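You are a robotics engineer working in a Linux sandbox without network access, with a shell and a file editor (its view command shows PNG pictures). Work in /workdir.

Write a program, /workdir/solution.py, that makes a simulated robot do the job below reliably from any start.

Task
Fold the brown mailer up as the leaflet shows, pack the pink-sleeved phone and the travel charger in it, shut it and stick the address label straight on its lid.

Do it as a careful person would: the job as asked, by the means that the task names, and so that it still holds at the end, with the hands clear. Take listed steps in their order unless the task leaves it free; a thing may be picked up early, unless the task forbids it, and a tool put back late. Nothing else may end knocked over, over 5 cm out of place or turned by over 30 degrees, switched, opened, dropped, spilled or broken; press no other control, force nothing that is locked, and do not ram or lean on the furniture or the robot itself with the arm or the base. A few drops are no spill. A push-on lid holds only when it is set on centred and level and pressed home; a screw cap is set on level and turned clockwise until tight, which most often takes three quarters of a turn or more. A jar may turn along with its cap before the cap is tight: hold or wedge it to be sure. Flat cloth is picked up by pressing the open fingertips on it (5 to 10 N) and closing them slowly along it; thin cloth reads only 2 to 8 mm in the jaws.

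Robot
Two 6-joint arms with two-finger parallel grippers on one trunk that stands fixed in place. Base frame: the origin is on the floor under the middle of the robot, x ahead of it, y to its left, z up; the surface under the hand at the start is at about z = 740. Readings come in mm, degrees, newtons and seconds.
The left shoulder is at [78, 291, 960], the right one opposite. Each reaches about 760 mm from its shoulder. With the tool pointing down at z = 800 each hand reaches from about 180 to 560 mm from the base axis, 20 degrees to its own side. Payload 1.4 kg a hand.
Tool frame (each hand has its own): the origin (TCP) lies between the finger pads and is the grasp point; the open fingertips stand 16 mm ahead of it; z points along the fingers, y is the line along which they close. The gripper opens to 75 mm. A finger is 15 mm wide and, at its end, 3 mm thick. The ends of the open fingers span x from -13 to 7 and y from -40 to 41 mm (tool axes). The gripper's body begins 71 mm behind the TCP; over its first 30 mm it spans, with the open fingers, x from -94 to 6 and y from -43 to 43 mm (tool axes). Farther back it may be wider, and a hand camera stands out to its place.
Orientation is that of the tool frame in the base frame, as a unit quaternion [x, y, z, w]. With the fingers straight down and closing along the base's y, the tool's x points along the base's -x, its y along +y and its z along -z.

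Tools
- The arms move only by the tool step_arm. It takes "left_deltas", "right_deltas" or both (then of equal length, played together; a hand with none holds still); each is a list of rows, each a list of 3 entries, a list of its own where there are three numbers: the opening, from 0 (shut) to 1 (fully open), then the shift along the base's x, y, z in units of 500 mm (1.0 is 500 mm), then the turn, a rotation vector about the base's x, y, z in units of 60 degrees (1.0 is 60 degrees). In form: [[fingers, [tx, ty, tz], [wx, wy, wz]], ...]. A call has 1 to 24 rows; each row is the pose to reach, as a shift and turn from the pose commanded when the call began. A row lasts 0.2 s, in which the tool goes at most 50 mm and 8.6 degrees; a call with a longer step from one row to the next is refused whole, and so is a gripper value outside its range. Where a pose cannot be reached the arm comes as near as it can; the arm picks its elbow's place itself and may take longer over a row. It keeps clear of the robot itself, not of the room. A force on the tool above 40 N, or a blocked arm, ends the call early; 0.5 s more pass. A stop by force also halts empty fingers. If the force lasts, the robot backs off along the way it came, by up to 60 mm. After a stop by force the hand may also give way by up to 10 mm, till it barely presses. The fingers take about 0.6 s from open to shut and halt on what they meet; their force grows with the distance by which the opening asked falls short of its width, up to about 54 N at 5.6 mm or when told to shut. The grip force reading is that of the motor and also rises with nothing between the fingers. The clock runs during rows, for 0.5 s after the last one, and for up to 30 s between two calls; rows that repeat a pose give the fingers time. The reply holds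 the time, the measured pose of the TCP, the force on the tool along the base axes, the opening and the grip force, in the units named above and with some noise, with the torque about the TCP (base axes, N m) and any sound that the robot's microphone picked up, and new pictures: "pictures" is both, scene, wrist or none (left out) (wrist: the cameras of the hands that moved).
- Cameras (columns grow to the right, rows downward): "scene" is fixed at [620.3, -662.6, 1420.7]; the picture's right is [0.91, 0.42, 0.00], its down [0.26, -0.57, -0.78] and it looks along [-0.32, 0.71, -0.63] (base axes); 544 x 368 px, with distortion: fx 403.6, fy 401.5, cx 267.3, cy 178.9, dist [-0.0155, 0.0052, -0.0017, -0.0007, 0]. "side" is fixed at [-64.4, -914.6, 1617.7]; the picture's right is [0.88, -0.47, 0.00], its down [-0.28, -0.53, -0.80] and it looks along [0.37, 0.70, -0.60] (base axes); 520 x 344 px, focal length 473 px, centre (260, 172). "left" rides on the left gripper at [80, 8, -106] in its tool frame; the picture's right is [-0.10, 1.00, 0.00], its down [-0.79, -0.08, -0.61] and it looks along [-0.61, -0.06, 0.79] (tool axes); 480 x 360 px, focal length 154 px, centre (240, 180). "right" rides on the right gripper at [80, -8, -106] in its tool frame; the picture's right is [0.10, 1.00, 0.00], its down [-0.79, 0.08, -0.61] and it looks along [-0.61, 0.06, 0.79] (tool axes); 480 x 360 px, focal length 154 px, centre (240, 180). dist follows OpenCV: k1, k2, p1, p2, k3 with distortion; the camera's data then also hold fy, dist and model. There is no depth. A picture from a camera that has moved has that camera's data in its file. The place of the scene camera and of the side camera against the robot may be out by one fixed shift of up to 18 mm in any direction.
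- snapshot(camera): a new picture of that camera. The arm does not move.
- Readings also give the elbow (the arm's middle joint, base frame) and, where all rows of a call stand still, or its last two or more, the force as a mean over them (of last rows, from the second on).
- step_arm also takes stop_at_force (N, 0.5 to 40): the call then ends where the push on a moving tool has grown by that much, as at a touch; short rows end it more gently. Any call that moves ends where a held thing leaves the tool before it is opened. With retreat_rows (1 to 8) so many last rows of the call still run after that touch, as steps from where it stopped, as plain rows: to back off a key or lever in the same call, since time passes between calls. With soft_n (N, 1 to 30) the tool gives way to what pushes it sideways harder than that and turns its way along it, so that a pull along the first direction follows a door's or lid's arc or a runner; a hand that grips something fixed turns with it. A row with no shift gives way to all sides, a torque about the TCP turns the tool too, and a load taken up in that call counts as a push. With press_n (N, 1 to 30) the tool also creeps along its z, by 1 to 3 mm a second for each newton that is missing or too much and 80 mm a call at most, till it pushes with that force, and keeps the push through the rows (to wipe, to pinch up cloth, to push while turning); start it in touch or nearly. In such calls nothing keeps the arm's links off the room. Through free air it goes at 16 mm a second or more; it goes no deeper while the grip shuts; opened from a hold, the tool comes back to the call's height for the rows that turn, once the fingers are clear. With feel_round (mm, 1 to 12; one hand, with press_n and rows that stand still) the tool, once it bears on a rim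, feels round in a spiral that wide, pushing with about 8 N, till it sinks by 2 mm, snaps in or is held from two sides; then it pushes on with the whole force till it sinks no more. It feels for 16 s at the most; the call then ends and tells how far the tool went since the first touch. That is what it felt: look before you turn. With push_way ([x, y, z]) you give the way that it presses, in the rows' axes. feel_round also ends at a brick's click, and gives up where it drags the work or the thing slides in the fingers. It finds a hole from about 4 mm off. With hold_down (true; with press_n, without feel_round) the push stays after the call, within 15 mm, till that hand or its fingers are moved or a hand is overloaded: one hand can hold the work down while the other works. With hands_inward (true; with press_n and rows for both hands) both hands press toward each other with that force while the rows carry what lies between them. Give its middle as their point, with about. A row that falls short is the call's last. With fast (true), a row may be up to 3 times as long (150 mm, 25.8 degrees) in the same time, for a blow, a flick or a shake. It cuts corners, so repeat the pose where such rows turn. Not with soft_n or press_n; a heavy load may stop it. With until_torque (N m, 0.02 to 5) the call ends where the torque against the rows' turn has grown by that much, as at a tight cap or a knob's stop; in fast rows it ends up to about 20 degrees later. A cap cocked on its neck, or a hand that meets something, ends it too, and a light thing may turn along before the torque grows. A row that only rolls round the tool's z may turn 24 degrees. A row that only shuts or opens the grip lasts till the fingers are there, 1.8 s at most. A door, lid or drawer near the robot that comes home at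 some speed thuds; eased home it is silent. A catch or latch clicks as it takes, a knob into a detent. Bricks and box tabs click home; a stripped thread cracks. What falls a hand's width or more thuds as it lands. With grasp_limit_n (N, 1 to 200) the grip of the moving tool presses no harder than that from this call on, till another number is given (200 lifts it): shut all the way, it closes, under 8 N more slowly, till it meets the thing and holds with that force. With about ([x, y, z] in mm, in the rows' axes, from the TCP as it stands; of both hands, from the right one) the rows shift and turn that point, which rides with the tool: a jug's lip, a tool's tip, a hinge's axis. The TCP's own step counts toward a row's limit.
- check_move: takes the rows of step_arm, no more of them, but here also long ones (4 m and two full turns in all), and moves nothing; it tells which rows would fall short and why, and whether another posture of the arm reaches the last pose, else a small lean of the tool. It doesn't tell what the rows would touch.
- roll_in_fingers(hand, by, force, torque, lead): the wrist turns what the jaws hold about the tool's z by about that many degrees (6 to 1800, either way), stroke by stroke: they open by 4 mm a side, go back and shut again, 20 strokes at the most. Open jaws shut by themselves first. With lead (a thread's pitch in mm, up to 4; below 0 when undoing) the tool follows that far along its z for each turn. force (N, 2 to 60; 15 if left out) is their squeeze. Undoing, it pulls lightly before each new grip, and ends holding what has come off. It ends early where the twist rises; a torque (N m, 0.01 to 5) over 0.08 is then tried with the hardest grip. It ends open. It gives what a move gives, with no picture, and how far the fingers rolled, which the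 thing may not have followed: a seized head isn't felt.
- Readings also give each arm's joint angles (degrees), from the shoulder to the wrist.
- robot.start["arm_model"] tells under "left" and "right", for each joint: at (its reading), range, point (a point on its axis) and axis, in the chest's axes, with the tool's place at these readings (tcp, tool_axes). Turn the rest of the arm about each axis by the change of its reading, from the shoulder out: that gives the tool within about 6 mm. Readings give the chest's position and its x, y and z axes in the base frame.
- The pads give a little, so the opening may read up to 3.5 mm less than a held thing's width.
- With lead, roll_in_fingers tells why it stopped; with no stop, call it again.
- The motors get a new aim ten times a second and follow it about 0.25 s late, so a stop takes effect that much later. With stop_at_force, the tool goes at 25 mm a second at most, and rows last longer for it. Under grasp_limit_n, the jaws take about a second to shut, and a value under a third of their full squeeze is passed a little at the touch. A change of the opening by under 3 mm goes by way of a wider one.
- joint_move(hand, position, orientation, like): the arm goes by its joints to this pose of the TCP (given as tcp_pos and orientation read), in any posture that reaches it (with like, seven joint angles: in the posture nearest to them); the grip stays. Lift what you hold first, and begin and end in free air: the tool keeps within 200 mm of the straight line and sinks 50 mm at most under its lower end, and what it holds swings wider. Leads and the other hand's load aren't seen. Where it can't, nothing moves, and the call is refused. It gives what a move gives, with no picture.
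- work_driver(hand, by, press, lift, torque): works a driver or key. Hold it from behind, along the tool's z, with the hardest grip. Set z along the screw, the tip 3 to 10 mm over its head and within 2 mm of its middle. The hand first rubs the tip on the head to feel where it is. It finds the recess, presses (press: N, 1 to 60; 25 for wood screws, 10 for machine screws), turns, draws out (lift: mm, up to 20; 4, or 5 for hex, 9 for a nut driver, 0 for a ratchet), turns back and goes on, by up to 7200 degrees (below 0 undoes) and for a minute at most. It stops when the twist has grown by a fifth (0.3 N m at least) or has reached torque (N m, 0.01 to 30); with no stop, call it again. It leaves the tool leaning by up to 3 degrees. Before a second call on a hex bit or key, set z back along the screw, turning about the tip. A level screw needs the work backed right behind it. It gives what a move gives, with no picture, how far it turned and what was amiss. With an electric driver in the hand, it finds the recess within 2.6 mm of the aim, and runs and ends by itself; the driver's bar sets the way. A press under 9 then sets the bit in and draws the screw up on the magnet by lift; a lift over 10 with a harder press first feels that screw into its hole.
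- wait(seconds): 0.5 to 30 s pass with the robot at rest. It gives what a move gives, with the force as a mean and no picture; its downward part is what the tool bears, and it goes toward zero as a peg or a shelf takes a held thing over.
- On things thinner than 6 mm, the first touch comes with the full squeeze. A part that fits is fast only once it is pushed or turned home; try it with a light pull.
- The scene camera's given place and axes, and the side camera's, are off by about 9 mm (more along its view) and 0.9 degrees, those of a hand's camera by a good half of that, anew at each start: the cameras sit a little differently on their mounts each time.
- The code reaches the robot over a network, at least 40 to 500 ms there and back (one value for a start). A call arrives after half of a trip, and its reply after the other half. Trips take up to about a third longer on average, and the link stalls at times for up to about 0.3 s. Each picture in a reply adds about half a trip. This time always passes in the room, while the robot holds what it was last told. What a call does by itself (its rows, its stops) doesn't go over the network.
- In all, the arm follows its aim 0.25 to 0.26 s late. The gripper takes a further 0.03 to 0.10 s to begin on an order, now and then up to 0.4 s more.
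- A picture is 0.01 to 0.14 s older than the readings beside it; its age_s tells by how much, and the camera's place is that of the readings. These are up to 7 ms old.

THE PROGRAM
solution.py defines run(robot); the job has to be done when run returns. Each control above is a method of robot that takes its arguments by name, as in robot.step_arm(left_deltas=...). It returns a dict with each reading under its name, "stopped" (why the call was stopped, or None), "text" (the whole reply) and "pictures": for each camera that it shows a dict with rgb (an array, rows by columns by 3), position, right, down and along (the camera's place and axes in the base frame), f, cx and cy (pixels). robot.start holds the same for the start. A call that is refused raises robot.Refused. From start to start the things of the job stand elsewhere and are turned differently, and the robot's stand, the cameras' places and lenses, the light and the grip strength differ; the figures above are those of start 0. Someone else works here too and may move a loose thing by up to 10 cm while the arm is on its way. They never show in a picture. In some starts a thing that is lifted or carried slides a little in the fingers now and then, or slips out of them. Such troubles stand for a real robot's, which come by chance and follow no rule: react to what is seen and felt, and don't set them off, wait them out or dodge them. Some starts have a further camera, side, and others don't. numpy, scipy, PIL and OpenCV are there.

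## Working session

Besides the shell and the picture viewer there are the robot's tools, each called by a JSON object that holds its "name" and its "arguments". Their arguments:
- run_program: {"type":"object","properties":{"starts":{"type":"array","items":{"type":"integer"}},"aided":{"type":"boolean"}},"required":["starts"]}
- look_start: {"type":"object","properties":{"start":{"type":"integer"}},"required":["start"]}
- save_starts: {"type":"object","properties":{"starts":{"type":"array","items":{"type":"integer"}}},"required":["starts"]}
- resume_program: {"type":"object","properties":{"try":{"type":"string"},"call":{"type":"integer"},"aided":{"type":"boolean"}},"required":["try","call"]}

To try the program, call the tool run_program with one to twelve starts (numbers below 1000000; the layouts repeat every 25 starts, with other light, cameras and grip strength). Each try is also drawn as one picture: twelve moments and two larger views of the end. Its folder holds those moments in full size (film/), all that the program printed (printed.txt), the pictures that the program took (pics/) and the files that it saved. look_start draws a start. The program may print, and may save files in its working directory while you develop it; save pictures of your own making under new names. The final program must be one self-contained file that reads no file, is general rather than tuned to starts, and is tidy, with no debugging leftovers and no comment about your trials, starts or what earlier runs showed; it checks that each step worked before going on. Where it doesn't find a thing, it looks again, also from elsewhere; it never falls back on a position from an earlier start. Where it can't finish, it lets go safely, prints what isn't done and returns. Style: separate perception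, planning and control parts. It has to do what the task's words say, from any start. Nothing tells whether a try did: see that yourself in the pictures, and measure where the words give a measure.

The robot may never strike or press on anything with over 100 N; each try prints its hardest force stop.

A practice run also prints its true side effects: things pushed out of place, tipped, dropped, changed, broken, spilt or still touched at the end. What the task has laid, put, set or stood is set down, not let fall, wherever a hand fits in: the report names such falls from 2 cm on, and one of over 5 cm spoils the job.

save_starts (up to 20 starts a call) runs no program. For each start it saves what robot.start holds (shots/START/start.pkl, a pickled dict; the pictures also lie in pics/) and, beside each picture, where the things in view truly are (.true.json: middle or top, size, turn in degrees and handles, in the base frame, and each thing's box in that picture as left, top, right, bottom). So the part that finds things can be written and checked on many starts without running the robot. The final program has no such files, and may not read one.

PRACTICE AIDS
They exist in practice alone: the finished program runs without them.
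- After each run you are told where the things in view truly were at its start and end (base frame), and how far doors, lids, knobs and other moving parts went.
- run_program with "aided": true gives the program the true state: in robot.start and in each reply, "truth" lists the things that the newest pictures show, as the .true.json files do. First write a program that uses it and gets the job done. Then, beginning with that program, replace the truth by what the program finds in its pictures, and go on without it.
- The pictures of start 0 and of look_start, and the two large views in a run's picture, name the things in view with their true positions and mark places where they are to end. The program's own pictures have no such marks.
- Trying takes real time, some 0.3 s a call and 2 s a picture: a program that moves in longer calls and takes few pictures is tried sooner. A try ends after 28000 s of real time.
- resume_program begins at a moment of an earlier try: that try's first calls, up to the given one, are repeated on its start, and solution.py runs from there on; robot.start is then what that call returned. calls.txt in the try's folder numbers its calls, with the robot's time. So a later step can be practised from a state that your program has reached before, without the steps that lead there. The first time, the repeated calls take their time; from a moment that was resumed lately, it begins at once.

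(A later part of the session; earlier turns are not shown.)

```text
truly, parts that move: brown mailer right inner wall turns from 90 (shut) to 0 (open) degrees: 0 at the start, 0 to 111.6 on the way, 96 at the end; brown mailer right front ear turns from 90 (shut) to 0 (open) degrees: -0 at the start, -62.1 to 172 on the way, 89.5 at the end; brown mailer right wall top turns from 90 (shut) to 0 (open) degrees: 0 at the start, 0 to 94.3 on the way, 83.2 at the end; brown mailer right outer wall turns from 90 (shut) to 0 (open) degrees: -0 at the start, -3.1 to 90.4 on the way, 89.5 at the end; brown mailer front wall turns from 90 (shut) to 0 (open) degrees: 0 at the start, 0 to 156.2 on the way, 85.6 at the end; brown mailer right back ear turns from 90 (shut) to 0 (open) degrees: 0 at the start, -24.9 to 172 on the way, 89.4 at the end; brown mailer right lid wing turns from 90 (shut) to 0 (open) degrees: 0 at the start, -21 to 14.7 on the way, -4.6 at the end; brown mailer left front ear turns from 90 (shut) to 0 (open) degrees: -0 at the start, -62.1 to 172 on the way, 89.5 at the end
calls 363 real 954

start 8: the program ran to its end; ended at 712 s after 322 calls; force stops 3, the hardest at 40 N; side effects: none; picture: runs/078_start8/film.png
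truly, at the start (base frame, mm): brown mailer middle [450.0, -41.0, 741.0], turned -64.0 degrees; pink-sleeved phone middle [418.0, 342.0, 748.0], turned -82.0 degrees; brown mailer inside top [454.0, -39.0, 743.0], turned -64.0 degrees; travel charger middle [527.0, 249.0, 749.0], turned -69.0 degrees; address label middle [467.0, -341.0, 815.0], turned -82.0 degrees; brown mailer left inner wall middle [365.0, 131.0, 741.0], turned to 0.0 degrees (shut 90.0, open 0.0); brown mailer front wall middle [374.0, -79.0, 741.0], turned to 0.0 degrees (shut 90.0, open 0.0); brown mailer left wall top middle [379.0, 102.0, 741.0], turned to 0.0 degrees (shut 90.0, open 0.0); brown mailer left outer wall middle [393.0, 73.0, 741.0], turned to -0.0 degrees (shut 90.0, open 0.0); brown mailer right front ear middle [428.0, -186.0, 741.0], turned to -0.0 degrees (shut 90.0, open 0.0); brown mailer left front ear middle [321.0, 29.0, 741.0], turned to -0.0 degrees (shut 90.0, open 0.0); brown mailer left back ear middle [472.0, 104.0, 741.0], turned to 0.0 degrees (shut 90.0, open 0.0); brown mailer right outer wall middle [507.0, -155.0, 741.0], turned to -0.0 degrees (shut 90.0, open 0.0); brown mailer left lid wing middle [554.0, 132.0, 741.0], turned to 0.0 degrees (shut 90.0, open 0.0); brown mailer right wall top middle [522.0, -184.0, 741.0], turned to 0.0 degrees (shut 90.0, open 0.0); brown mailer back wall middle [527.0, -3.0, 741.0], turned to -0.0 degrees (shut 90.0, open 0.0)
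truly, at the end (base frame, mm): brown mailer middle [391.0, 32.0, 764.0], turned -101.0 degrees; pink-sleeved phone middle [422.0, 381.0, 749.0], turned 45.0 degrees; brown mailer inside top [395.0, 32.0, 764.0], turned -101.0 degrees; travel charger middle [527.0, 249.0, 749.0], turned -69.0 degrees; address label middle [467.0, -341.0, 815.0], turned -83.0 degrees; brown mailer left front ear middle [357.0, 159.0, 816.0], turned to -27.2 degrees (shut 90.0, open 0.0); brown mailer right inner wall middle [354.0, -156.0, 766.0], turned to 0.0 degrees (shut 90.0, open 0.0); brown mailer left inner wall middle [428.0, 220.0, 764.0], turned to -0.0 degrees (shut 90.0, open 0.0); brown mailer right wall top middle [360.0, -124.0, 765.0], turned to 0.8 degrees (shut 90.0, open 0.0); brown mailer right front ear middle [311.0, -71.0, 816.0], turned to -28.1 degrees (shut 90.0, open 0.0); brown mailer left wall top middle [422.0, 189.0, 764.0], turned to 0.0 degrees (shut 90.0, open 0.0); brown mailer right outer wall middle [366.0, -93.0, 765.0], turned to 0.8 degrees (shut 90.0, open 0.0); brown mailer left outer wall middle [416.0, 158.0, 764.0], turned to 0.0 degrees (shut 90.0, open 0.0); brown mailer right back ear middle [446.0, -100.0, 747.0], turned to 12.1 degrees (shut 90.0, open 0.0); brown mailer front wall middle [345.0, 41.0, 815.0], turned to 77.2 degrees (shut 90.0, open 0.0); brown mailer left back ear middle [492.0, 135.0, 742.0], turned to 0.7 degrees (shut 90.0, open 0.0)
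truly, parts that move: brown mailer left inner wall turns from 90 (shut) to 0 (open) degrees: 0 at the start, 0 to 0 on the way, -0 at the end; brown mailer front wall turns from 90 (shut) to 0 (open) degrees: 0 at the start, 0 to 155.2 on the way, 77.2 at the end; brown mailer left wall top turns from 90 (shut) to 0 (open) degrees: 0 at the start, 0 to 0.1 on the way, 0 at the end; brown mailer left outer wall turns from 90 (shut) to 0 (open) degrees: -0 at the start, -0.1 to 0.8 on the way, 0 at the end; brown mailer right front ear turns from 90 (shut) to 0 (open) degrees: -0 at the start, -58.7 to 49.9 on the way, -28.1 at the end; brown mailer left front ear turns from 90 (shut) to 0 (open) degrees: -0 at the start, -58.7 to -0 on the way, -27.2 at the end; brown mailer left back ear turns from 90 (shut) to 0 (open) degrees: 0 at the start, 0 to 0.9 on the way, 0.7 at the end; brown mailer right outer wall turns from 90 (shut) to 0 (open) degrees: -0 at the start, -2.2 to 1 on the way, 0.8 at the end
trying again: stopped in row 17 (right hand): the force on the tool passed its limit at 40 N (the readings are from after the stop); the commanded pose is now the measured one
trying again: stopped in row 17 (right hand): the force on the tool passed its limit at 40 N (the readings are from after the stop); the commanded pose is now the measured one
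could not fold up the back wall: the mailer does not look as it should
trying again: stopped in row 16 (right hand): the force on the tool passed its limit at 40 N (the readings are from after the stop); the commanded pose is now the measured one
could not fold up the back wall: the mailer does not look as it should
Traceback run:2388 experiment:2419 steps:2376 AssertionError()
calls 322 real 770

start 16: the program ran to its end; ended at 1446 s after 621 calls; force stops 0; side effects: none; picture: runs/078_start16/film.png
truly, at the start (base frame, mm): brown mailer middle [521.0, 8.0, 741.0], turned 134.0 degrees; pink-sleeved phone middle [376.0, 262.0, 748.0], turned 159.0 degrees; brown mailer inside top [518.0, 5.0, 743.0], turned 134.0 degrees; travel charger middle [549.0, 286.0, 749.0], turned -119.0 degrees; address label middle [341.0, -324.0, 815.0], turned -98.0 degrees; brown mailer right lid wing middle [323.0, -33.0, 741.0], turned to 0.0 degrees (shut 90.0, open 0.0); brown mailer tuck flap middle [342.0, -166.0, 741.0], turned to -0.0 degrees (shut 90.0, open 0.0); brown mailer right inner wall middle [387.0, 145.0, 741.0], turned to 0.0 degrees (shut 90.0, open 0.0); brown mailer lid middle [399.0, -110.0, 741.0], turned to -0.0 degrees (shut 90.0, open 0.0); brown mailer right wall top middle [409.0, 123.0, 741.0], turned to 0.0 degrees (shut 90.0, open 0.0); brown mailer right back ear middle [377.0, 35.0, 741.0], turned to 0.0 degrees (shut 90.0, open 0.0); brown mailer right outer wall middle [431.0, 99.0, 741.0], turned to -0.0 degrees (shut 90.0, open 0.0); brown mailer back wall middle [459.0, -52.0, 741.0], turned to -0.0 degrees (shut 90.0, open 0.0); brown mailer left lid wing middle [475.0, -188.0, 741.0], turned to 0.0 degrees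 (shut 90.0, open 0.0); brown mailer right front ear middle [497.0, 153.0, 741.0], turned to -0.0 degrees (shut 90.0, open 0.0); label feeder middle [384.0, -330.0, 777.0], turned -98.0 degrees
truly, at the end (base frame, mm): brown mailer middle [392.0, 63.0, 741.0], turned -90.0 degrees; pink-sleeved phone middle [404.0, 405.0, 749.0], turned -136.0 degrees; brown mailer inside top [396.0, 63.0, 743.0], turned -90.0 degrees; travel charger middle [360.0, 482.0, 749.0], turned -136.0 degrees; address label middle [341.0, -324.0, 815.0], turned -98.0 degrees; brown mailer left inner wall middle [393.0, 219.0, 786.0], turned to 74.3 degrees (shut 90.0, open 0.0); brown mailer left lid wing middle [462.0, 171.0, 855.0], turned to 0.3 degrees (shut 90.0, open 0.0); brown mailer left wall top middle [393.0, 221.0, 756.0], turned to 14.1 degrees (shut 90.0, open 0.0); brown mailer right lid wing middle [464.0, -45.0, 854.0], turned to -7.7 degrees (shut 90.0, open 0.0); brown mailer right inner wall middle [391.0, -128.0, 742.0], turned to 0.7 degrees (shut 90.0, open 0.0); brown mailer left front ear middle [358.0, 160.0, 772.0], turned to 87.6 degrees (shut 90.0, open 0.0); brown mailer right front ear middle [356.0, -33.0, 772.0], turned to 85.9 degrees (shut 90.0, open 0.0); brown mailer right wall top middle [391.0, -96.0, 742.0], turned to 0.6 degrees (shut 90.0, open 0.0); brown mailer left outer wall middle [392.0, 190.0, 748.0], turned to 12.9 degrees (shut 90.0, open 0.0); brown mailer left back ear middle [427.0, 158.0, 772.0], turned to 89.9 degrees (shut 90.0, open 0.0); brown mailer right outer wall middle [391.0, -64.0, 742.0], turned to 0.0 degrees (shut 90.0, open 0.0)
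truly, parts that move: brown mailer right lid wing turns from 90 (shut) to 0 (open) degrees: 0 at the start, -16.2 to 16.2 on the way, -7.7 at the end; brown mailer tuck flap turns from 90 (shut) to 0 (open) degrees: -0 at the start, -0 to 1.5 on the way, 0.7 at the end; brown mailer right inner wall turns from 90 (shut) to 0 (open) degrees: 0 at the start, 0 to 1.3 on the way, 0.7 at the end; brown mailer lid turns from 90 (shut) to 0 (open) degrees: -0 at the start, -5 to 6.9 on the way, -0.1 at the end; brown mailer right wall top turns from 90 (shut) to 0 (open) degrees: 0 at the start, 0 to 3.1 on the way, 0.6 at the end; brown mailer right back ear turns from 90 (shut) to 0 (open) degrees: 0 at the start, -22.1 to 172 on the way, 89.7 at the end; brown mailer right outer wall turns from 90 (shut) to 0 (open) degrees: -0 at the start, -5.4 to 7.6 on the way, 0 at the end; brown mailer back wall turns from 90 (shut) to 0 (open) degrees: -0 at the start, -0 to 146 on the way, 83.2 at the end
trying again: the side wall does not stand between the fingers
could not fold the side walls: the card did not stay folded in 4 tries
could not fold the side walls: the card did not stay folded in 4 tries
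Traceback run:2388 experiment:2419 steps:2376 AssertionError()
calls 621 real 1457

start 21: the program ran to its end; ended at 827 s after 315 calls; force stops 0; side effects: none; picture: runs/078_start21/film.png
truly, at the start (base frame, mm): brown mailer middle [411.0, -96.0, 741.0], turned -129.0 degrees; pink-sleeved phone middle [305.0, 146.0, 748.0], turned -111.0 degrees; brown mailer inside top [414.0, -98.0, 743.0], turned -129.0 degrees; travel charger middle [304.0, 313.0, 749.0], turned -79.0 degrees; address label middle [329.0, -454.0, 815.0], turned -59.0 degrees; brown mailer front wall middle [344.0, -42.0, 741.0], turned to 0.0 degrees (shut 90.0, open 0.0); brown mailer right outer wall middle [331.0, -195.0, 741.0], turned to -0.0 degrees (shut 90.0, open 0.0); brown mailer right wall top middle [311.0, -220.0, 741.0], turned to 0.0 degrees (shut 90.0, open 0.0); brown mailer right front ear middle [270.0, -137.0, 741.0], turned to -0.0 degrees (shut 90.0, open 0.0); brown mailer left front ear middle [420.0, 51.0, 741.0], turned to -0.0 degrees (shut 90.0, open 0.0); brown mailer right inner wall middle [291.0, -245.0, 741.0], turned to 0.0 degrees (shut 90.0, open 0.0); brown mailer right back ear middle [402.0, -242.0, 741.0], turned to 0.0 degrees (shut 90.0, open 0.0); brown mailer left outer wall middle [490.0, 4.0, 741.0], turned to -0.0 degrees (shut 90.0, open 0.0); brown mailer back wall middle [478.0, -149.0, 741.0], turned to -0.0 degrees (shut 90.0, open 0.0); brown mailer left wall top middle [511.0, 29.0, 741.0], turned to 0.0 degrees (shut 90.0, open 0.0); brown mailer right lid wing middle [476.0, -286.0, 741.0], turned to 0.0 degrees (shut 90.0, open 0.0)
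truly, at the end (base frame, mm): brown mailer middle [403.0, -8.0, 741.0], turned -89.0 degrees; pink-sleeved phone middle [425.0, 332.0, 749.0], turned 45.0 degrees; brown mailer inside top [407.0, -8.0, 743.0], turned -89.0 degrees; travel charger middle [304.0, 313.0, 749.0], turned -79.0 degrees; address label middle [329.0, -454.0, 815.0], turned -59.0 degrees; brown mailer right wall top middle [405.0, -104.0, 800.0], turned to 84.8 degrees (shut 90.0, open 0.0); brown mailer right lid wing middle [468.0, -116.0, 855.0], turned to 0.2 degrees (shut 90.0, open 0.0); brown mailer right inner wall middle [404.0, -100.0, 772.0], turned to 94.8 degrees (shut 90.0, open 0.0); brown mailer right outer wall middle [405.0, -107.0, 771.0], turned to 89.5 degrees (shut 90.0, open 0.0); brown mailer right front ear middle [371.0, -104.0, 771.0], turned to 89.5 degrees (shut 90.0, open 0.0); brown mailer right back ear middle [438.0, -103.0, 771.0], turned to 89.5 degrees (shut 90.0, open 0.0); brown mailer lid middle [467.0, -7.0, 854.0], turned to 0.6 degrees (shut 90.0, open 0.0); brown mailer tuck flap middle [472.0, -7.0, 934.0], turned to -0.0 degrees (shut 90.0, open 0.0); brown mailer front wall middle [345.0, -9.0, 770.0], turned to 85.9 degrees (shut 90.0, open 0.0); brown mailer back wall middle [462.0, -8.0, 771.0], turned to 86.0 degrees (shut 90.0, open 0.0); brown mailer left lid wing middle [466.0, 101.0, 855.0], turned to 0.4 degrees (shut 90.0, open 0.0)
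truly, parts that move: brown mailer front wall turns from 90 (shut) to 0 (open) degrees: 0 at the start, 0 to 150.9 on the way, 85.9 at the end; brown mailer right outer wall turns from 90 (shut) to 0 (open) degrees: -0 at the start, -5.2 to 90.5 on the way, 89.5 at the end; brown mailer right wall top turns from 90 (shut) to 0 (open) degrees: 0 at the start, 0 to 97.2 on the way, 84.8 at the end; brown mailer right front ear turns from 90 (shut) to 0 (open) degrees: -0 at the start, -42.8 to 172 on the way, 89.5 at the end; brown mailer left front ear turns from 90 (shut) to 0 (open) degrees: -0 at the start, -42.5 to 171.8 on the way, 89.5 at the end; brown mailer right inner wall turns from 90 (shut) to 0 (open) degrees: 0 at the start, 0 to 111.1 on the way, 94.8 at the end; brown mailer right back ear turns from 90 (shut) to 0 (open) degrees: 0 at the start, -24.2 to 172 on the way, 89.5 at the end; brown mailer left outer wall turns from 90 (shut) to 0 (open) degrees: -0 at the start, -0.2 to 90.5 on the way, 89.5 at the end
calls 315 real 937

start 23: the program ran to its end; ended at 796 s after 333 calls; force stops 0; side effects: none; picture: runs/078_start23/film.png
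truly, at the start (base frame, mm): brown mailer middle [364.0, 64.0, 741.0], turned -110.0 degrees; pink-sleeved phone middle [339.0, 480.0, 748.0], turned 176.0 degrees; brown mailer inside top [368.0, 62.0, 743.0], turned -110.0 degrees; travel charger middle [277.0, 317.0, 749.0], turned -107.0 degrees; address label middle [348.0, -296.0, 815.0], turned -84.0 degrees; brown mailer right front ear middle [245.0, -21.0, 741.0], turned to -0.0 degrees (shut 90.0, open 0.0); brown mailer right outer wall middle [322.0, -56.0, 741.0], turned to -0.0 degrees (shut 90.0, open 0.0); brown mailer right wall top middle [311.0, -87.0, 741.0], turned to 0.0 degrees (shut 90.0, open 0.0); brown mailer right inner wall middle [300.0, -117.0, 741.0], turned to 0.0 degrees (shut 90.0, open 0.0); brown mailer left front ear middle [325.0, 205.0, 741.0], turned to -0.0 degrees (shut 90.0, open 0.0); brown mailer right back ear middle [404.0, -77.0, 741.0], turned to 0.0 degrees (shut 90.0, open 0.0); brown mailer front wall middle [284.0, 92.0, 741.0], turned to 0.0 degrees (shut 90.0, open 0.0); brown mailer left wall top middle [418.0, 214.0, 741.0], turned to 0.0 degrees (shut 90.0, open 0.0); brown mailer left outer wall middle [407.0, 184.0, 741.0], turned to -0.0 degrees (shut 90.0, open 0.0); brown mailer left inner wall middle [429.0, 244.0, 741.0], turned to 0.0 degrees (shut 90.0, open 0.0); brown mailer back wall middle [445.0, 35.0, 741.0], turned to -0.0 degrees (shut 90.0, open 0.0)
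truly, at the end (base frame, mm): brown mailer middle [411.0, 91.0, 741.0], turned -91.0 degrees; pink-sleeved phone middle [339.0, 480.0, 748.0], turned 176.0 degrees; brown mailer inside top [415.0, 91.0, 743.0], turned -91.0 degrees; travel charger middle [277.0, 317.0, 749.0], turned -107.0 degrees; address label middle [348.0, -296.0, 815.0], turned -84.0 degrees; brown mailer right wall top middle [409.0, -4.0, 800.0], turned to 83.6 degrees (shut 90.0, open 0.0); brown mailer right lid wing middle [475.0, -18.0, 855.0], turned to -5.8 degrees (shut 90.0, open 0.0); brown mailer right inner wall middle [409.0, 0.0, 772.0], turned to 95.9 degrees (shut 90.0, open 0.0); brown mailer right outer wall middle [409.0, -7.0, 771.0], turned to 89.5 degrees (shut 90.0, open 0.0); brown mailer right front ear middle [375.0, -3.0, 771.0], turned to 89.5 degrees (shut 90.0, open 0.0); brown mailer lid middle [475.0, 90.0, 854.0], turned to 0.3 degrees (shut 90.0, open 0.0); brown mailer tuck flap middle [481.0, 90.0, 934.0], turned to 0.4 degrees (shut 90.0, open 0.0); brown mailer front wall middle [352.0, 92.0, 770.0], turned to 86.0 degrees (shut 90.0, open 0.0); brown mailer back wall middle [469.0, 90.0, 771.0], turned to 85.7 degrees (shut 90.0, open 0.0); brown mailer left lid wing middle [477.0, 198.0, 855.0], turned to 0.4 degrees (shut 90.0, open 0.0); brown mailer left wall top middle [412.0, 186.0, 800.0], turned to 83.5 degrees (shut 90.0, open 0.0)
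truly, parts that move: brown mailer right front ear turns from 90 (shut) to 0 (open) degrees: -0 at the start, -55.4 to 172 on the way, 89.5 at the end; brown mailer right outer wall turns from 90 (shut) to 0 (open) degrees: -0 at the start, -3.6 to 90.4 on the way, 89.5 at the end; brown mailer right wall top turns from 90 (shut) to 0 (open) degrees: 0 at the start, 0 to 97.5 on the way, 83.6 at the end; brown mailer right inner wall turns from 90 (shut) to 0 (open) degrees: 0 at the start, 0 to 112.1 on the way, 95.9 at the end; brown mailer left front ear turns from 90 (shut) to 0 (open) degrees: -0 at the start, -55.3 to 172 on the way, 89.5 at the end; brown mailer right back ear turns from 90 (shut) to 0 (open) degrees: 0 at the start, -24 to 172 on the way, 89.5 at the end; brown mailer front wall turns from 90 (shut) to 0 (open) degrees: 0 at the start, 0 to 154.6 on the way, 86 at the end; brown mailer left wall top turns from 90 (shut) to 0 (open) degrees: 0 at the start, 0 to 97.7 on the way, 83.5 at the end
calls 333 real 949

start 24: the program ran to its end; ended at 1723 s after 705 calls; force stops 0; side effects: none; picture: runs/078_start24/film.png
truly, at the start (base frame, mm): brown mailer middle [478.0, -124.0, 741.0], turned -32.0 degrees; pink-sleeved phone middle [321.0, 112.0, 748.0], turned 109.0 degrees; brown mailer inside top [480.0, -121.0, 743.0], turned -32.0 degrees; travel charger middle [489.0, 174.0, 749.0], turned 164.0 degrees; address label middle [308.0, -375.0, 815.0], turned -118.0 degrees; brown mailer left inner wall middle [316.0, -22.0, 741.0], turned to 0.0 degrees (shut 90.0, open 0.0); brown mailer left wall top middle [343.0, -39.0, 741.0], turned to 0.0 degrees (shut 90.0, open 0.0); brown mailer left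 front ear middle [332.0, -132.0, 741.0], turned to -0.0 degrees (shut 90.0, open 0.0); brown mailer left outer wall middle [370.0, -56.0, 741.0], turned to -0.0 degrees (shut 90.0, open 0.0); label feeder middle [346.0, -395.0, 777.0], turned -118.0 degrees; brown mailer front wall middle [433.0, -196.0, 741.0], turned to 0.0 degrees (shut 90.0, open 0.0); brown mailer left back ear middle [421.0, 11.0, 741.0], turned to 0.0 degrees (shut 90.0, open 0.0); brown mailer left lid wing middle [477.0, 78.0, 741.0], turned to 0.0 degrees (shut 90.0, open 0.0); brown mailer right front ear middle [535.0, -259.0, 741.0], turned to -0.0 degrees (shut 90.0, open 0.0); brown mailer back wall middle [523.0, -52.0, 741.0], turned to -0.0 degrees (shut 90.0, open 0.0); brown mailer right outer wall middle [586.0, -192.0, 741.0], turned to -0.0 degrees (shut 90.0, open 0.0)
truly, at the end (base frame, mm): brown mailer middle [408.0, 8.0, 741.0], turned -90.0 degrees; pink-sleeved phone middle [420.0, 350.0, 749.0], turned -134.0 degrees; brown mailer inside top [412.0, 8.0, 743.0], turned -90.0 degrees; travel charger middle [380.0, 437.0, 749.0], turned -134.0 degrees; address label middle [308.0, -375.0, 815.0], turned -118.0 degrees; brown mailer left wall top middle [408.0, 142.0, 791.0], turned to 41.8 degrees (shut 90.0, open 0.0); brown mailer left inner wall middle [408.0, 115.0, 803.0], turned to 67.8 degrees (shut 90.0, open 0.0); brown mailer right lid wing middle [479.0, -100.0, 854.0], turned to 0.3 degrees (shut 90.0, open 0.0); brown mailer left lid wing middle [480.0, 116.0, 854.0], turned to 0.4 degrees (shut 90.0, open 0.0); brown mailer right inner wall middle [408.0, -183.0, 742.0], turned to 0.3 degrees (shut 90.0, open 0.0); brown mailer left outer wall middle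 [408.0, 125.0, 764.0], turned to 51.7 degrees (shut 90.0, open 0.0); brown mailer left front ear middle [373.0, 104.0, 772.0], turned to 88.6 degrees (shut 90.0, open 0.0); brown mailer right wall top middle [408.0, -152.0, 742.0], turned to 0.2 degrees (shut 90.0, open 0.0); brown mailer right front ear middle [372.0, -87.0, 772.0], turned to 88.3 degrees (shut 90.0, open 0.0); brown mailer right outer wall middle [408.0, -119.0, 742.0], turned to 0.3 degrees (shut 90.0, open 0.0); brown mailer left back ear middle [444.0, 104.0, 772.0], turned to 88.6 degrees (shut 90.0, open 0.0)
truly, parts that move: brown mailer left inner wall turns from 90 (shut) to 0 (open) degrees: 0 at the start, 0 to 113.5 on the way, 67.8 at the end; brown mailer left wall top turns from 90 (shut) to 0 (open) degrees: 0 at the start, 0 to 77.9 on the way, 41.8 at the end; brown mailer left front ear turns from 90 (shut) to 0 (open) degrees: -0 at the start, -40.3 to 172 on the way, 88.6 at the end; brown mailer left outer wall turns from 90 (shut) to 0 (open) degrees: -0 at the start, -0.2 to 92 on the way, 51.7 at the end; brown mailer front wall turns from 90 (shut) to 0 (open) degrees: 0 at the start, -0.1 to 150.6 on the way, 82.5 at the end; brown mailer left back ear turns from 90 (shut) to 0 (open) degrees: 0 at the start, -24.7 to 172 on the way, 88.6 at the end; brown mailer left lid wing turns from 90 (shut) to 0 (open) degrees: 0 at the start, 0 to 1.2 on the way, 0.4 at the end; brown mailer right front ear turns from 90 (shut) to 0 (open) degrees: -0 at the start, -42.6 to 172 on the way, 88.3 at the end
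trying again: stopped in row 1 (left hand): the held thing left the tool; the commanded pose is now the measured one
trying again: the ear of the front wall slips off the finger
trying again: the finger left its way round the crease
could not fold the side walls: the card did not stay folded in 4 tries
could not fold the side walls: the card did not stay folded in 4 tries
Traceback run:2388 experiment:2419 steps:2376 AssertionError()
calls 705 real 1770

start 0: the program ran to its end; ended at 1450 s after 646 calls; force stops 0; side effects: none; picture: runs/078_start0/film.png
truly, at the start (base frame, mm): brown mailer middle [465.0, 80.0, 741.0], turned 96.0 degrees; pink-sleeved phone middle [312.0, 358.0, 748.0], turned 101.0 degrees; brown mailer inside top [461.0, 80.0, 743.0], turned 96.0 degrees; travel charger middle [215.0, 243.0, 749.0], turned 48.0 degrees; address label middle [313.0, -327.0, 815.0], turned -85.0 degrees; brown mailer left lid wing middle [308.0, -46.0, 741.0], turned to 0.0 degrees (shut 90.0, open 0.0); brown mailer tuck flap middle [217.0, 53.0, 741.0], turned to -0.0 degrees (shut 90.0, open 0.0); brown mailer lid middle [297.0, 62.0, 741.0], turned to -0.0 degrees (shut 90.0, open 0.0); brown mailer left back ear middle [395.0, -48.0, 741.0], turned to 0.0 degrees (shut 90.0, open 0.0); brown mailer back wall middle [380.0, 71.0, 741.0], turned to -0.0 degrees (shut 90.0, open 0.0); brown mailer right lid wing middle [284.0, 170.0, 741.0], turned to 0.0 degrees (shut 90.0, open 0.0); brown mailer right back ear middle [369.0, 190.0, 741.0], turned to 0.0 degrees (shut 90.0, open 0.0); brown mailer left outer wall middle [479.0, -46.0, 741.0], turned to -0.0 degrees (shut 90.0, open 0.0); brown mailer left wall top middle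 [483.0, -79.0, 741.0], turned to 0.0 degrees (shut 90.0, open 0.0); brown mailer left inner wall middle [486.0, -110.0, 741.0], turned to 0.0 degrees (shut 90.0, open 0.0); brown mailer right outer wall middle [452.0, 207.0, 741.0], turned to -0.0 degrees (shut 90.0, open 0.0)
truly, at the end (base frame, mm): brown mailer middle [401.0, 70.0, 741.0], turned -91.0 degrees; pink-sleeved phone middle [393.0, 413.0, 749.0], turned -136.0 degrees; brown mailer inside top [405.0, 70.0, 743.0], turned -91.0 degrees; travel charger middle [215.0, 243.0, 749.0], turned 48.0 degrees; address label middle [313.0, -327.0, 815.0], turned -85.0 degrees; brown mailer left wall top middle [403.0, 204.0, 790.0], turned to 41.0 degrees (shut 90.0, open 0.0); brown mailer left inner wall middle [402.0, 177.0, 803.0], turned to 69.0 degrees (shut 90.0, open 0.0); brown mailer right lid wing middle [473.0, -39.0, 854.0], turned to -5.9 degrees (shut 90.0, open 0.0); brown mailer left lid wing middle [474.0, 177.0, 854.0], turned to 0.3 degrees (shut 90.0, open 0.0); brown mailer right inner wall middle [398.0, -122.0, 742.0], turned to 0.4 degrees (shut 90.0, open 0.0); brown mailer right wall top middle [399.0, -90.0, 742.0], turned to 0.4 degrees (shut 90.0, open 0.0); brown mailer right front ear middle [364.0, -26.0, 772.0], turned to 86.6 degrees (shut 90.0, open 0.0); brown mailer left outer wall middle [402.0, 186.0, 764.0], turned to 51.5 degrees (shut 90.0, open 0.0); brown mailer left front ear middle [366.0, 166.0, 772.0], turned to 88.5 degrees (shut 90.0, open 0.0); brown mailer right outer wall middle [399.0, -57.0, 742.0], turned to 0.2 degrees (shut 90.0, open 0.0); brown mailer right back ear middle [435.0, -26.0, 772.0], turned to 88.6 degrees (shut 90.0, open 0.0)
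truly, parts that move: brown mailer left lid wing turns from 90 (shut) to 0 (open) degrees: 0 at the start, 0 to 0.7 on the way, 0.3 at the end; brown mailer tuck flap turns from 90 (shut) to 0 (open) degrees: -0 at the start, -0.2 to 2.2 on the way, 0.7 at the end; brown mailer lid turns from 90 (shut) to 0 (open) degrees: -0 at the start, -4.9 to 6.5 on the way, 0.1 at the end; brown mailer left back ear turns from 90 (shut) to 0 (open) degrees: 0 at the start, -23.8 to 172 on the way, 88.7 at the end; brown mailer back wall turns from 90 (shut) to 0 (open) degrees: -0 at the start, -0.1 to 141.4 on the way, 82.3 at the end; brown mailer right lid wing turns from 90 (shut) to 0 (open) degrees: 0 at the start, -17.1 to 14.4 on the way, -5.9 at the end; brown mailer right back ear turns from 90 (shut) to 0 (open) degrees: 0 at the start, -23.4 to 172 on the way, 88.6 at the end; brown mailer left outer wall turns from 90 (shut) to 0 (open) degrees: -0 at the start, -0.2 to 91.7 on the way, 51.5 at the end
could not fold the side walls: the card did not stay folded in 4 tries
could not fold the side walls: the card did not stay folded in 4 tries
Traceback run:2388 experiment:2419 steps:2376 AssertionError()
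calls 646 real 1547

start 11: the program ran to its end; ended at 936 s after 411 calls; force stops 0; side effects: none; picture: runs/078_start11/film.png
truly, at the start (base frame, mm): brown mailer middle [477.0, 48.0, 741.0], turned -54.0 degrees; pink-sleeved phone middle [429.0, 484.0, 748.0], turned -128.0 degrees; brown mailer inside top [481.0, 50.0, 743.0], turned -54.0 degrees; travel charger middle [437.0, 301.0, 749.0], turned 4.0 degrees; address label middle [438.0, -191.0, 815.0], turned -117.0 degrees; brown mailer left inner wall middle [364.0, 202.0, 741.0], turned to 0.0 degrees (shut 90.0, open 0.0); brown mailer left wall top middle [383.0, 176.0, 741.0], turned to 0.0 degrees (shut 90.0, open 0.0); brown mailer left outer wall middle [402.0, 150.0, 741.0], turned to -0.0 degrees (shut 90.0, open 0.0); brown mailer left back ear middle [474.0, 194.0, 741.0], turned to 0.0 degrees (shut 90.0, open 0.0); brown mailer left front ear middle [339.0, 94.0, 741.0], turned to -0.0 degrees (shut 90.0, open 0.0); brown mailer left lid wing middle [550.0, 236.0, 741.0], turned to 0.0 degrees (shut 90.0, open 0.0); label feeder middle [476.0, -210.0, 777.0], turned -117.0 degrees; brown mailer back wall middle [546.0, 99.0, 741.0], turned to -0.0 degrees (shut 90.0, open 0.0); brown mailer front wall middle [409.0, -3.0, 741.0], turned to 0.0 degrees (shut 90.0, open 0.0); brown mailer lid middle [614.0, 148.0, 741.0], turned to -0.0 degrees (shut 90.0, open 0.0); brown mailer tuck flap middle [678.0, 196.0, 741.0], turned to -0.0 degrees (shut 90.0, open 0.0)
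truly, at the end (base frame, mm): brown mailer middle [398.0, 168.0, 741.0], turned -91.0 degrees; pink-sleeved phone middle [378.0, 504.0, 749.0], turned -89.0 degrees; brown mailer inside top [402.0, 167.0, 743.0], turned -91.0 degrees; travel charger middle [478.0, 464.0, 749.0], turned 45.0 degrees; address label middle [438.0, -191.0, 815.0], turned -117.0 degrees; brown mailer right wall top middle [397.0, 72.0, 800.0], turned to 83.9 degrees (shut 90.0, open 0.0); brown mailer right lid wing middle [463.0, 58.0, 855.0], turned to 0.5 degrees (shut 90.0, open 0.0); brown mailer right inner wall middle [397.0, 76.0, 772.0], turned to 95.4 degrees (shut 90.0, open 0.0); brown mailer right outer wall middle [396.0, 69.0, 771.0], turned to 89.5 degrees (shut 90.0, open 0.0); brown mailer right front ear middle [363.0, 73.0, 770.0], turned to 89.5 degrees (shut 90.0, open 0.0); brown mailer right back ear middle [431.0, 72.0, 771.0], turned to 89.4 degrees (shut 90.0, open 0.0); brown mailer lid middle [464.0, 167.0, 854.0], turned to 0.1 degrees (shut 90.0, open 0.0); brown mailer front wall middle [340.0, 168.0, 770.0], turned to 86.9 degrees (shut 90.0, open 0.0); brown mailer tuck flap middle [472.0, 167.0, 934.0], turned to 0.1 degrees (shut 90.0, open 0.0); brown mailer back wall middle [457.0, 167.0, 771.0], turned to 84.8 degrees (shut 90.0, open 0.0); brown mailer left lid wing middle [466.0, 275.0, 855.0], turned to -0.7 degrees (shut 90.0, open 0.0)
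truly, parts that move: brown mailer left inner wall turns from 90 (shut) to 0 (open) degrees: 0 at the start, 0 to 113.4 on the way, 96 at the end; brown mailer left wall top turns from 90 (shut) to 0 (open) degrees: 0 at the start, 0 to 90.7 on the way, 83.3 at the end; brown mailer left outer wall turns from 90 (shut) to 0 (open) degrees: -0 at the start, -4.7 to 90.5 on the way, 89.5 at the end; brown mailer left back ear turns from 90 (shut) to 0 (open) degrees: 0 at the start, -22.1 to 172 on the way, 89.4 at the end; brown mailer left front ear turns from 90 (shut) to 0 (open) degrees: -0 at the start, -72.8 to 172 on the way, 89.5 at the end; brown mailer left lid wing turns from 90 (shut) to 0 (open) degrees: 0 at the start, -1.2 to 0.7 on the way, -0.7 at the end; brown mailer back wall turns from 90 (shut) to 0 (open) degrees: -0 at the start, -0 to 145.9 on the way, 84.8 at the end; brown mailer front wall turns from 90 (shut) to 0 (open) degrees: 0 at the start, -0.3 to 159.5 on the way, 86.9 at the end
trying again: stopped in row 3 (right hand): the arm was blocked; the commanded pose is now the measured one
calls 411 real 1076

start 22: the program ran to its end; ended at 906 s after 387 calls; force stops 0; side effects: none; picture: runs/078_start22/film.png
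truly, at the start (base frame, mm): brown mailer middle [411.0, -37.0, 741.0], turned 62.0 degrees; pink-sleeved phone middle [293.0, 322.0, 748.0], turned -48.0 degrees; brown mailer inside top [407.0, -35.0, 743.0], turned 62.0 degrees; travel charger middle [438.0, 276.0, 749.0], turned 151.0 degrees; address label middle [275.0, -352.0, 815.0], turned -103.0 degrees; brown mailer right lid wing middle [312.0, 139.0, 741.0], turned to 0.0 degrees (shut 90.0, open 0.0); brown mailer right back ear middle [394.0, 108.0, 741.0], turned to 0.0 degrees (shut 90.0, open 0.0); brown mailer lid middle [262.0, 44.0, 741.0], turned to -0.0 degrees (shut 90.0, open 0.0); brown mailer tuck flap middle [191.0, 82.0, 741.0], turned to -0.0 degrees (shut 90.0, open 0.0); brown mailer back wall middle [335.0, 4.0, 741.0], turned to -0.0 degrees (shut 90.0, open 0.0); brown mailer left back ear middle [280.0, -102.0, 741.0], turned to 0.0 degrees (shut 90.0, open 0.0); brown mailer right outer wall middle [471.0, 75.0, 741.0], turned to -0.0 degrees (shut 90.0, open 0.0); brown mailer right wall top middle [487.0, 103.0, 741.0], turned to 0.0 degrees (shut 90.0, open 0.0); brown mailer left lid wing middle [209.0, -51.0, 741.0], turned to 0.0 degrees (shut 90.0, open 0.0); brown mailer right inner wall middle [502.0, 131.0, 741.0], turned to 0.0 degrees (shut 90.0, open 0.0); brown mailer left outer wall middle [350.0, -149.0, 741.0], turned to -0.0 degrees (shut 90.0, open 0.0)
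truly, at the end (base frame, mm): brown mailer middle [403.0, 29.0, 741.0], turned -90.0 degrees; pink-sleeved phone middle [404.0, 416.0, 749.0], turned 44.0 degrees; brown mailer inside top [407.0, 29.0, 743.0], turned -90.0 degrees; travel charger middle [354.0, 492.0, 749.0], turned -135.0 degrees; address label middle [275.0, -352.0, 815.0], turned -103.0 degrees; brown mailer right wall top middle [403.0, -66.0, 800.0], turned to 84.1 degrees (shut 90.0, open 0.0); brown mailer right lid wing middle [469.0, -80.0, 855.0], turned to -4.2 degrees (shut 90.0, open 0.0); brown mailer right inner wall middle [403.0, -62.0, 772.0], turned to 95.1 degrees (shut 90.0, open 0.0); brown mailer right outer wall middle [403.0, -70.0, 771.0], turned to 89.5 degrees (shut 90.0, open 0.0); brown mailer right front ear middle [369.0, -66.0, 771.0], turned to 89.5 degrees (shut 90.0, open 0.0); brown mailer right back ear middle [437.0, -66.0, 771.0], turned to 89.5 degrees (shut 90.0, open 0.0); brown mailer lid middle [468.0, 29.0, 854.0], turned to 0.3 degrees (shut 90.0, open 0.0); brown mailer front wall middle [345.0, 29.0, 770.0], turned to 85.6 degrees (shut 90.0, open 0.0); brown mailer tuck flap middle [474.0, 29.0, 934.0], turned to 0.0 degrees (shut 90.0, open 0.0); brown mailer back wall middle [462.0, 29.0, 771.0], turned to 85.6 degrees (shut 90.0, open 0.0); brown mailer left lid wing middle [469.0, 137.0, 855.0], turned to 0.4 degrees (shut 90.0, open 0.0)
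truly, parts that move: brown mailer right lid wing turns from 90 (shut) to 0 (open) degrees: 0 at the start, -15.7 to 14.3 on the way, -4.2 at the end; brown mailer right back ear turns from 90 (shut) to 0 (open) degrees: 0 at the start, -24.4 to 172 on the way, 89.5 at the end; brown mailer lid turns from 90 (shut) to 0 (open) degrees: -0 at the start, -4.9 to 6.6 on the way, 0.3 at the end; brown mailer tuck flap turns from 90 (shut) to 0 (open) degrees: -0 at the start, -0.4 to 1.7 on the way, 0 at the end; brown mailer back wall turns from 90 (shut) to 0 (open) degrees: -0 at the start, -0 to 146.9 on the way, 85.6 at the end; brown mailer left back ear turns from 90 (shut) to 0 (open) degrees: 0 at the start, -25.2 to 172 on the way, 89.5 at the end; brown mailer right outer wall turns from 90 (shut) to 0 (open) degrees: -0 at the start, -2.7 to 90.4 on the way, 89.5 at the end; brown mailer right wall top turns from 90 (shut) to 0 (open) degrees: 0 at the start, 0 to 97.5 on the way, 84.1 at the end
calls 387 real 1036

start 20: the program ran to its end; ended at 720 s after 317 calls; force stops 0; side effects: none; picture: runs/078_start20/film.png
truly, at the start (base frame, mm): brown mailer middle [459.0, -73.0, 741.0], turned -74.0 degrees; pink-sleeved phone middle [631.0, 177.0, 748.0], turned 47.0 degrees; brown mailer inside top [463.0, -72.0, 743.0], turned -74.0 degrees; travel charger middle [497.0, 285.0, 749.0], turned -159.0 degrees; address label middle [415.0, -405.0, 815.0], turned -89.0 degrees; brown mailer front wall middle [377.0, -97.0, 741.0], turned to 0.0 degrees (shut 90.0, open 0.0); brown mailer right front ear middle [412.0, -211.0, 741.0], turned to -0.0 degrees (shut 90.0, open 0.0); brown mailer left front ear middle [345.0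, 19.0, 741.0], turned to -0.0 degrees (shut 90.0, open 0.0); brown mailer right outer wall middle [495.0, -195.0, 741.0], turned to -0.0 degrees (shut 90.0, open 0.0); brown mailer left outer wall middle [424.0, 50.0, 741.0], turned to -0.0 degrees (shut 90.0, open 0.0); brown mailer right wall top middle [504.0, -226.0, 741.0], turned to 0.0 degrees (shut 90.0, open 0.0); brown mailer left wall top middle [415.0, 81.0, 741.0], turned to 0.0 degrees (shut 90.0, open 0.0); brown mailer back wall middle [542.0, -49.0, 741.0], turned to -0.0 degrees (shut 90.0, open 0.0); brown mailer right inner wall middle [513.0, -257.0, 741.0], turned to 0.0 degrees (shut 90.0, open 0.0); brown mailer left inner wall middle [406.0, 111.0, 741.0], turned to 0.0 degrees (shut 90.0, open 0.0); brown mailer right back ear middle [574.0, -164.0, 741.0], turned to 0.0 degrees (shut 90.0, open 0.0)
truly, at the end (base frame, mm): brown mailer middle [386.0, -11.0, 741.0], turned -89.0 degrees; pink-sleeved phone middle [411.0, 336.0, 749.0], turned 60.0 degrees; brown mailer inside top [390.0, -11.0, 743.0], turned -89.0 degrees; travel charger middle [497.0, 285.0, 749.0], turned -159.0 degrees; address label middle [415.0, -405.0, 815.0], turned -89.0 degrees; brown mailer right wall top middle [387.0, -106.0, 800.0], turned to 83.4 degrees (shut 90.0, open 0.0); brown mailer right lid wing middle [455.0, -118.0, 855.0], turned to -4.8 degrees (shut 90.0, open 0.0); brown mailer right inner wall middle [387.0, -102.0, 772.0], turned to 95.8 degrees (shut 90.0, open 0.0); brown mailer right outer wall middle [387.0, -109.0, 771.0], turned to 89.5 degrees (shut 90.0, open 0.0); brown mailer right front ear middle [353.0, -106.0, 771.0], turned to 89.4 degrees (shut 90.0, open 0.0); brown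 mailer right back ear middle [422.0, -105.0, 771.0], turned to 89.4 degrees (shut 90.0, open 0.0); brown mailer lid middle [452.0, -10.0, 854.0], turned to 0.6 degrees (shut 90.0, open 0.0); brown mailer front wall middle [327.0, -12.0, 770.0], turned to 84.9 degrees (shut 90.0, open 0.0); brown mailer tuck flap middle [458.0, -10.0, 934.0], turned to 1.2 degrees (shut 90.0, open 0.0); brown mailer back wall middle [445.0, -10.0, 771.0], turned to 84.9 degrees (shut 90.0, open 0.0); brown mailer left lid wing middle [450.0, 99.0, 855.0], turned to 0.5 degrees (shut 90.0, open 0.0)
truly, parts that move: brown mailer front wall turns from 90 (shut) to 0 (open) degrees: 0 at the start, 0 to 152.8 on the way, 84.9 at the end; brown mailer right front ear turns from 90 (shut) to 0 (open) degrees: -0 at the start, -50.6 to 172 on the way, 89.4 at the end; brown mailer left front ear turns from 90 (shut) to 0 (open) degrees: -0 at the start, -50.5 to 172 on the way, 89.4 at the end; brown mailer right outer wall turns from 90 (shut) to 0 (open) degrees: -0 at the start, -2.6 to 90.4 on the way, 89.5 at the end; brown mailer left outer wall turns from 90 (shut) to 0 (open) degrees: -0 at the start, -0.2 to 90.4 on the way, 89.5 at the end; brown mailer right wall top turns from 90 (shut) to 0 (open) degrees: 0 at the start, 0 to 93.9 on the way, 83.4 at the end; brown mailer left wall top turns from 90 (shut) to 0 (open) degrees: 0 at the start, 0 to 95.9 on the way, 84 at the end; brown mailer back wall turns from 90 (shut) to 0 (open) degrees: -0 at the start, -0 to 146.8 on the way, 84.9 at the end
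calls 317 real 848
```

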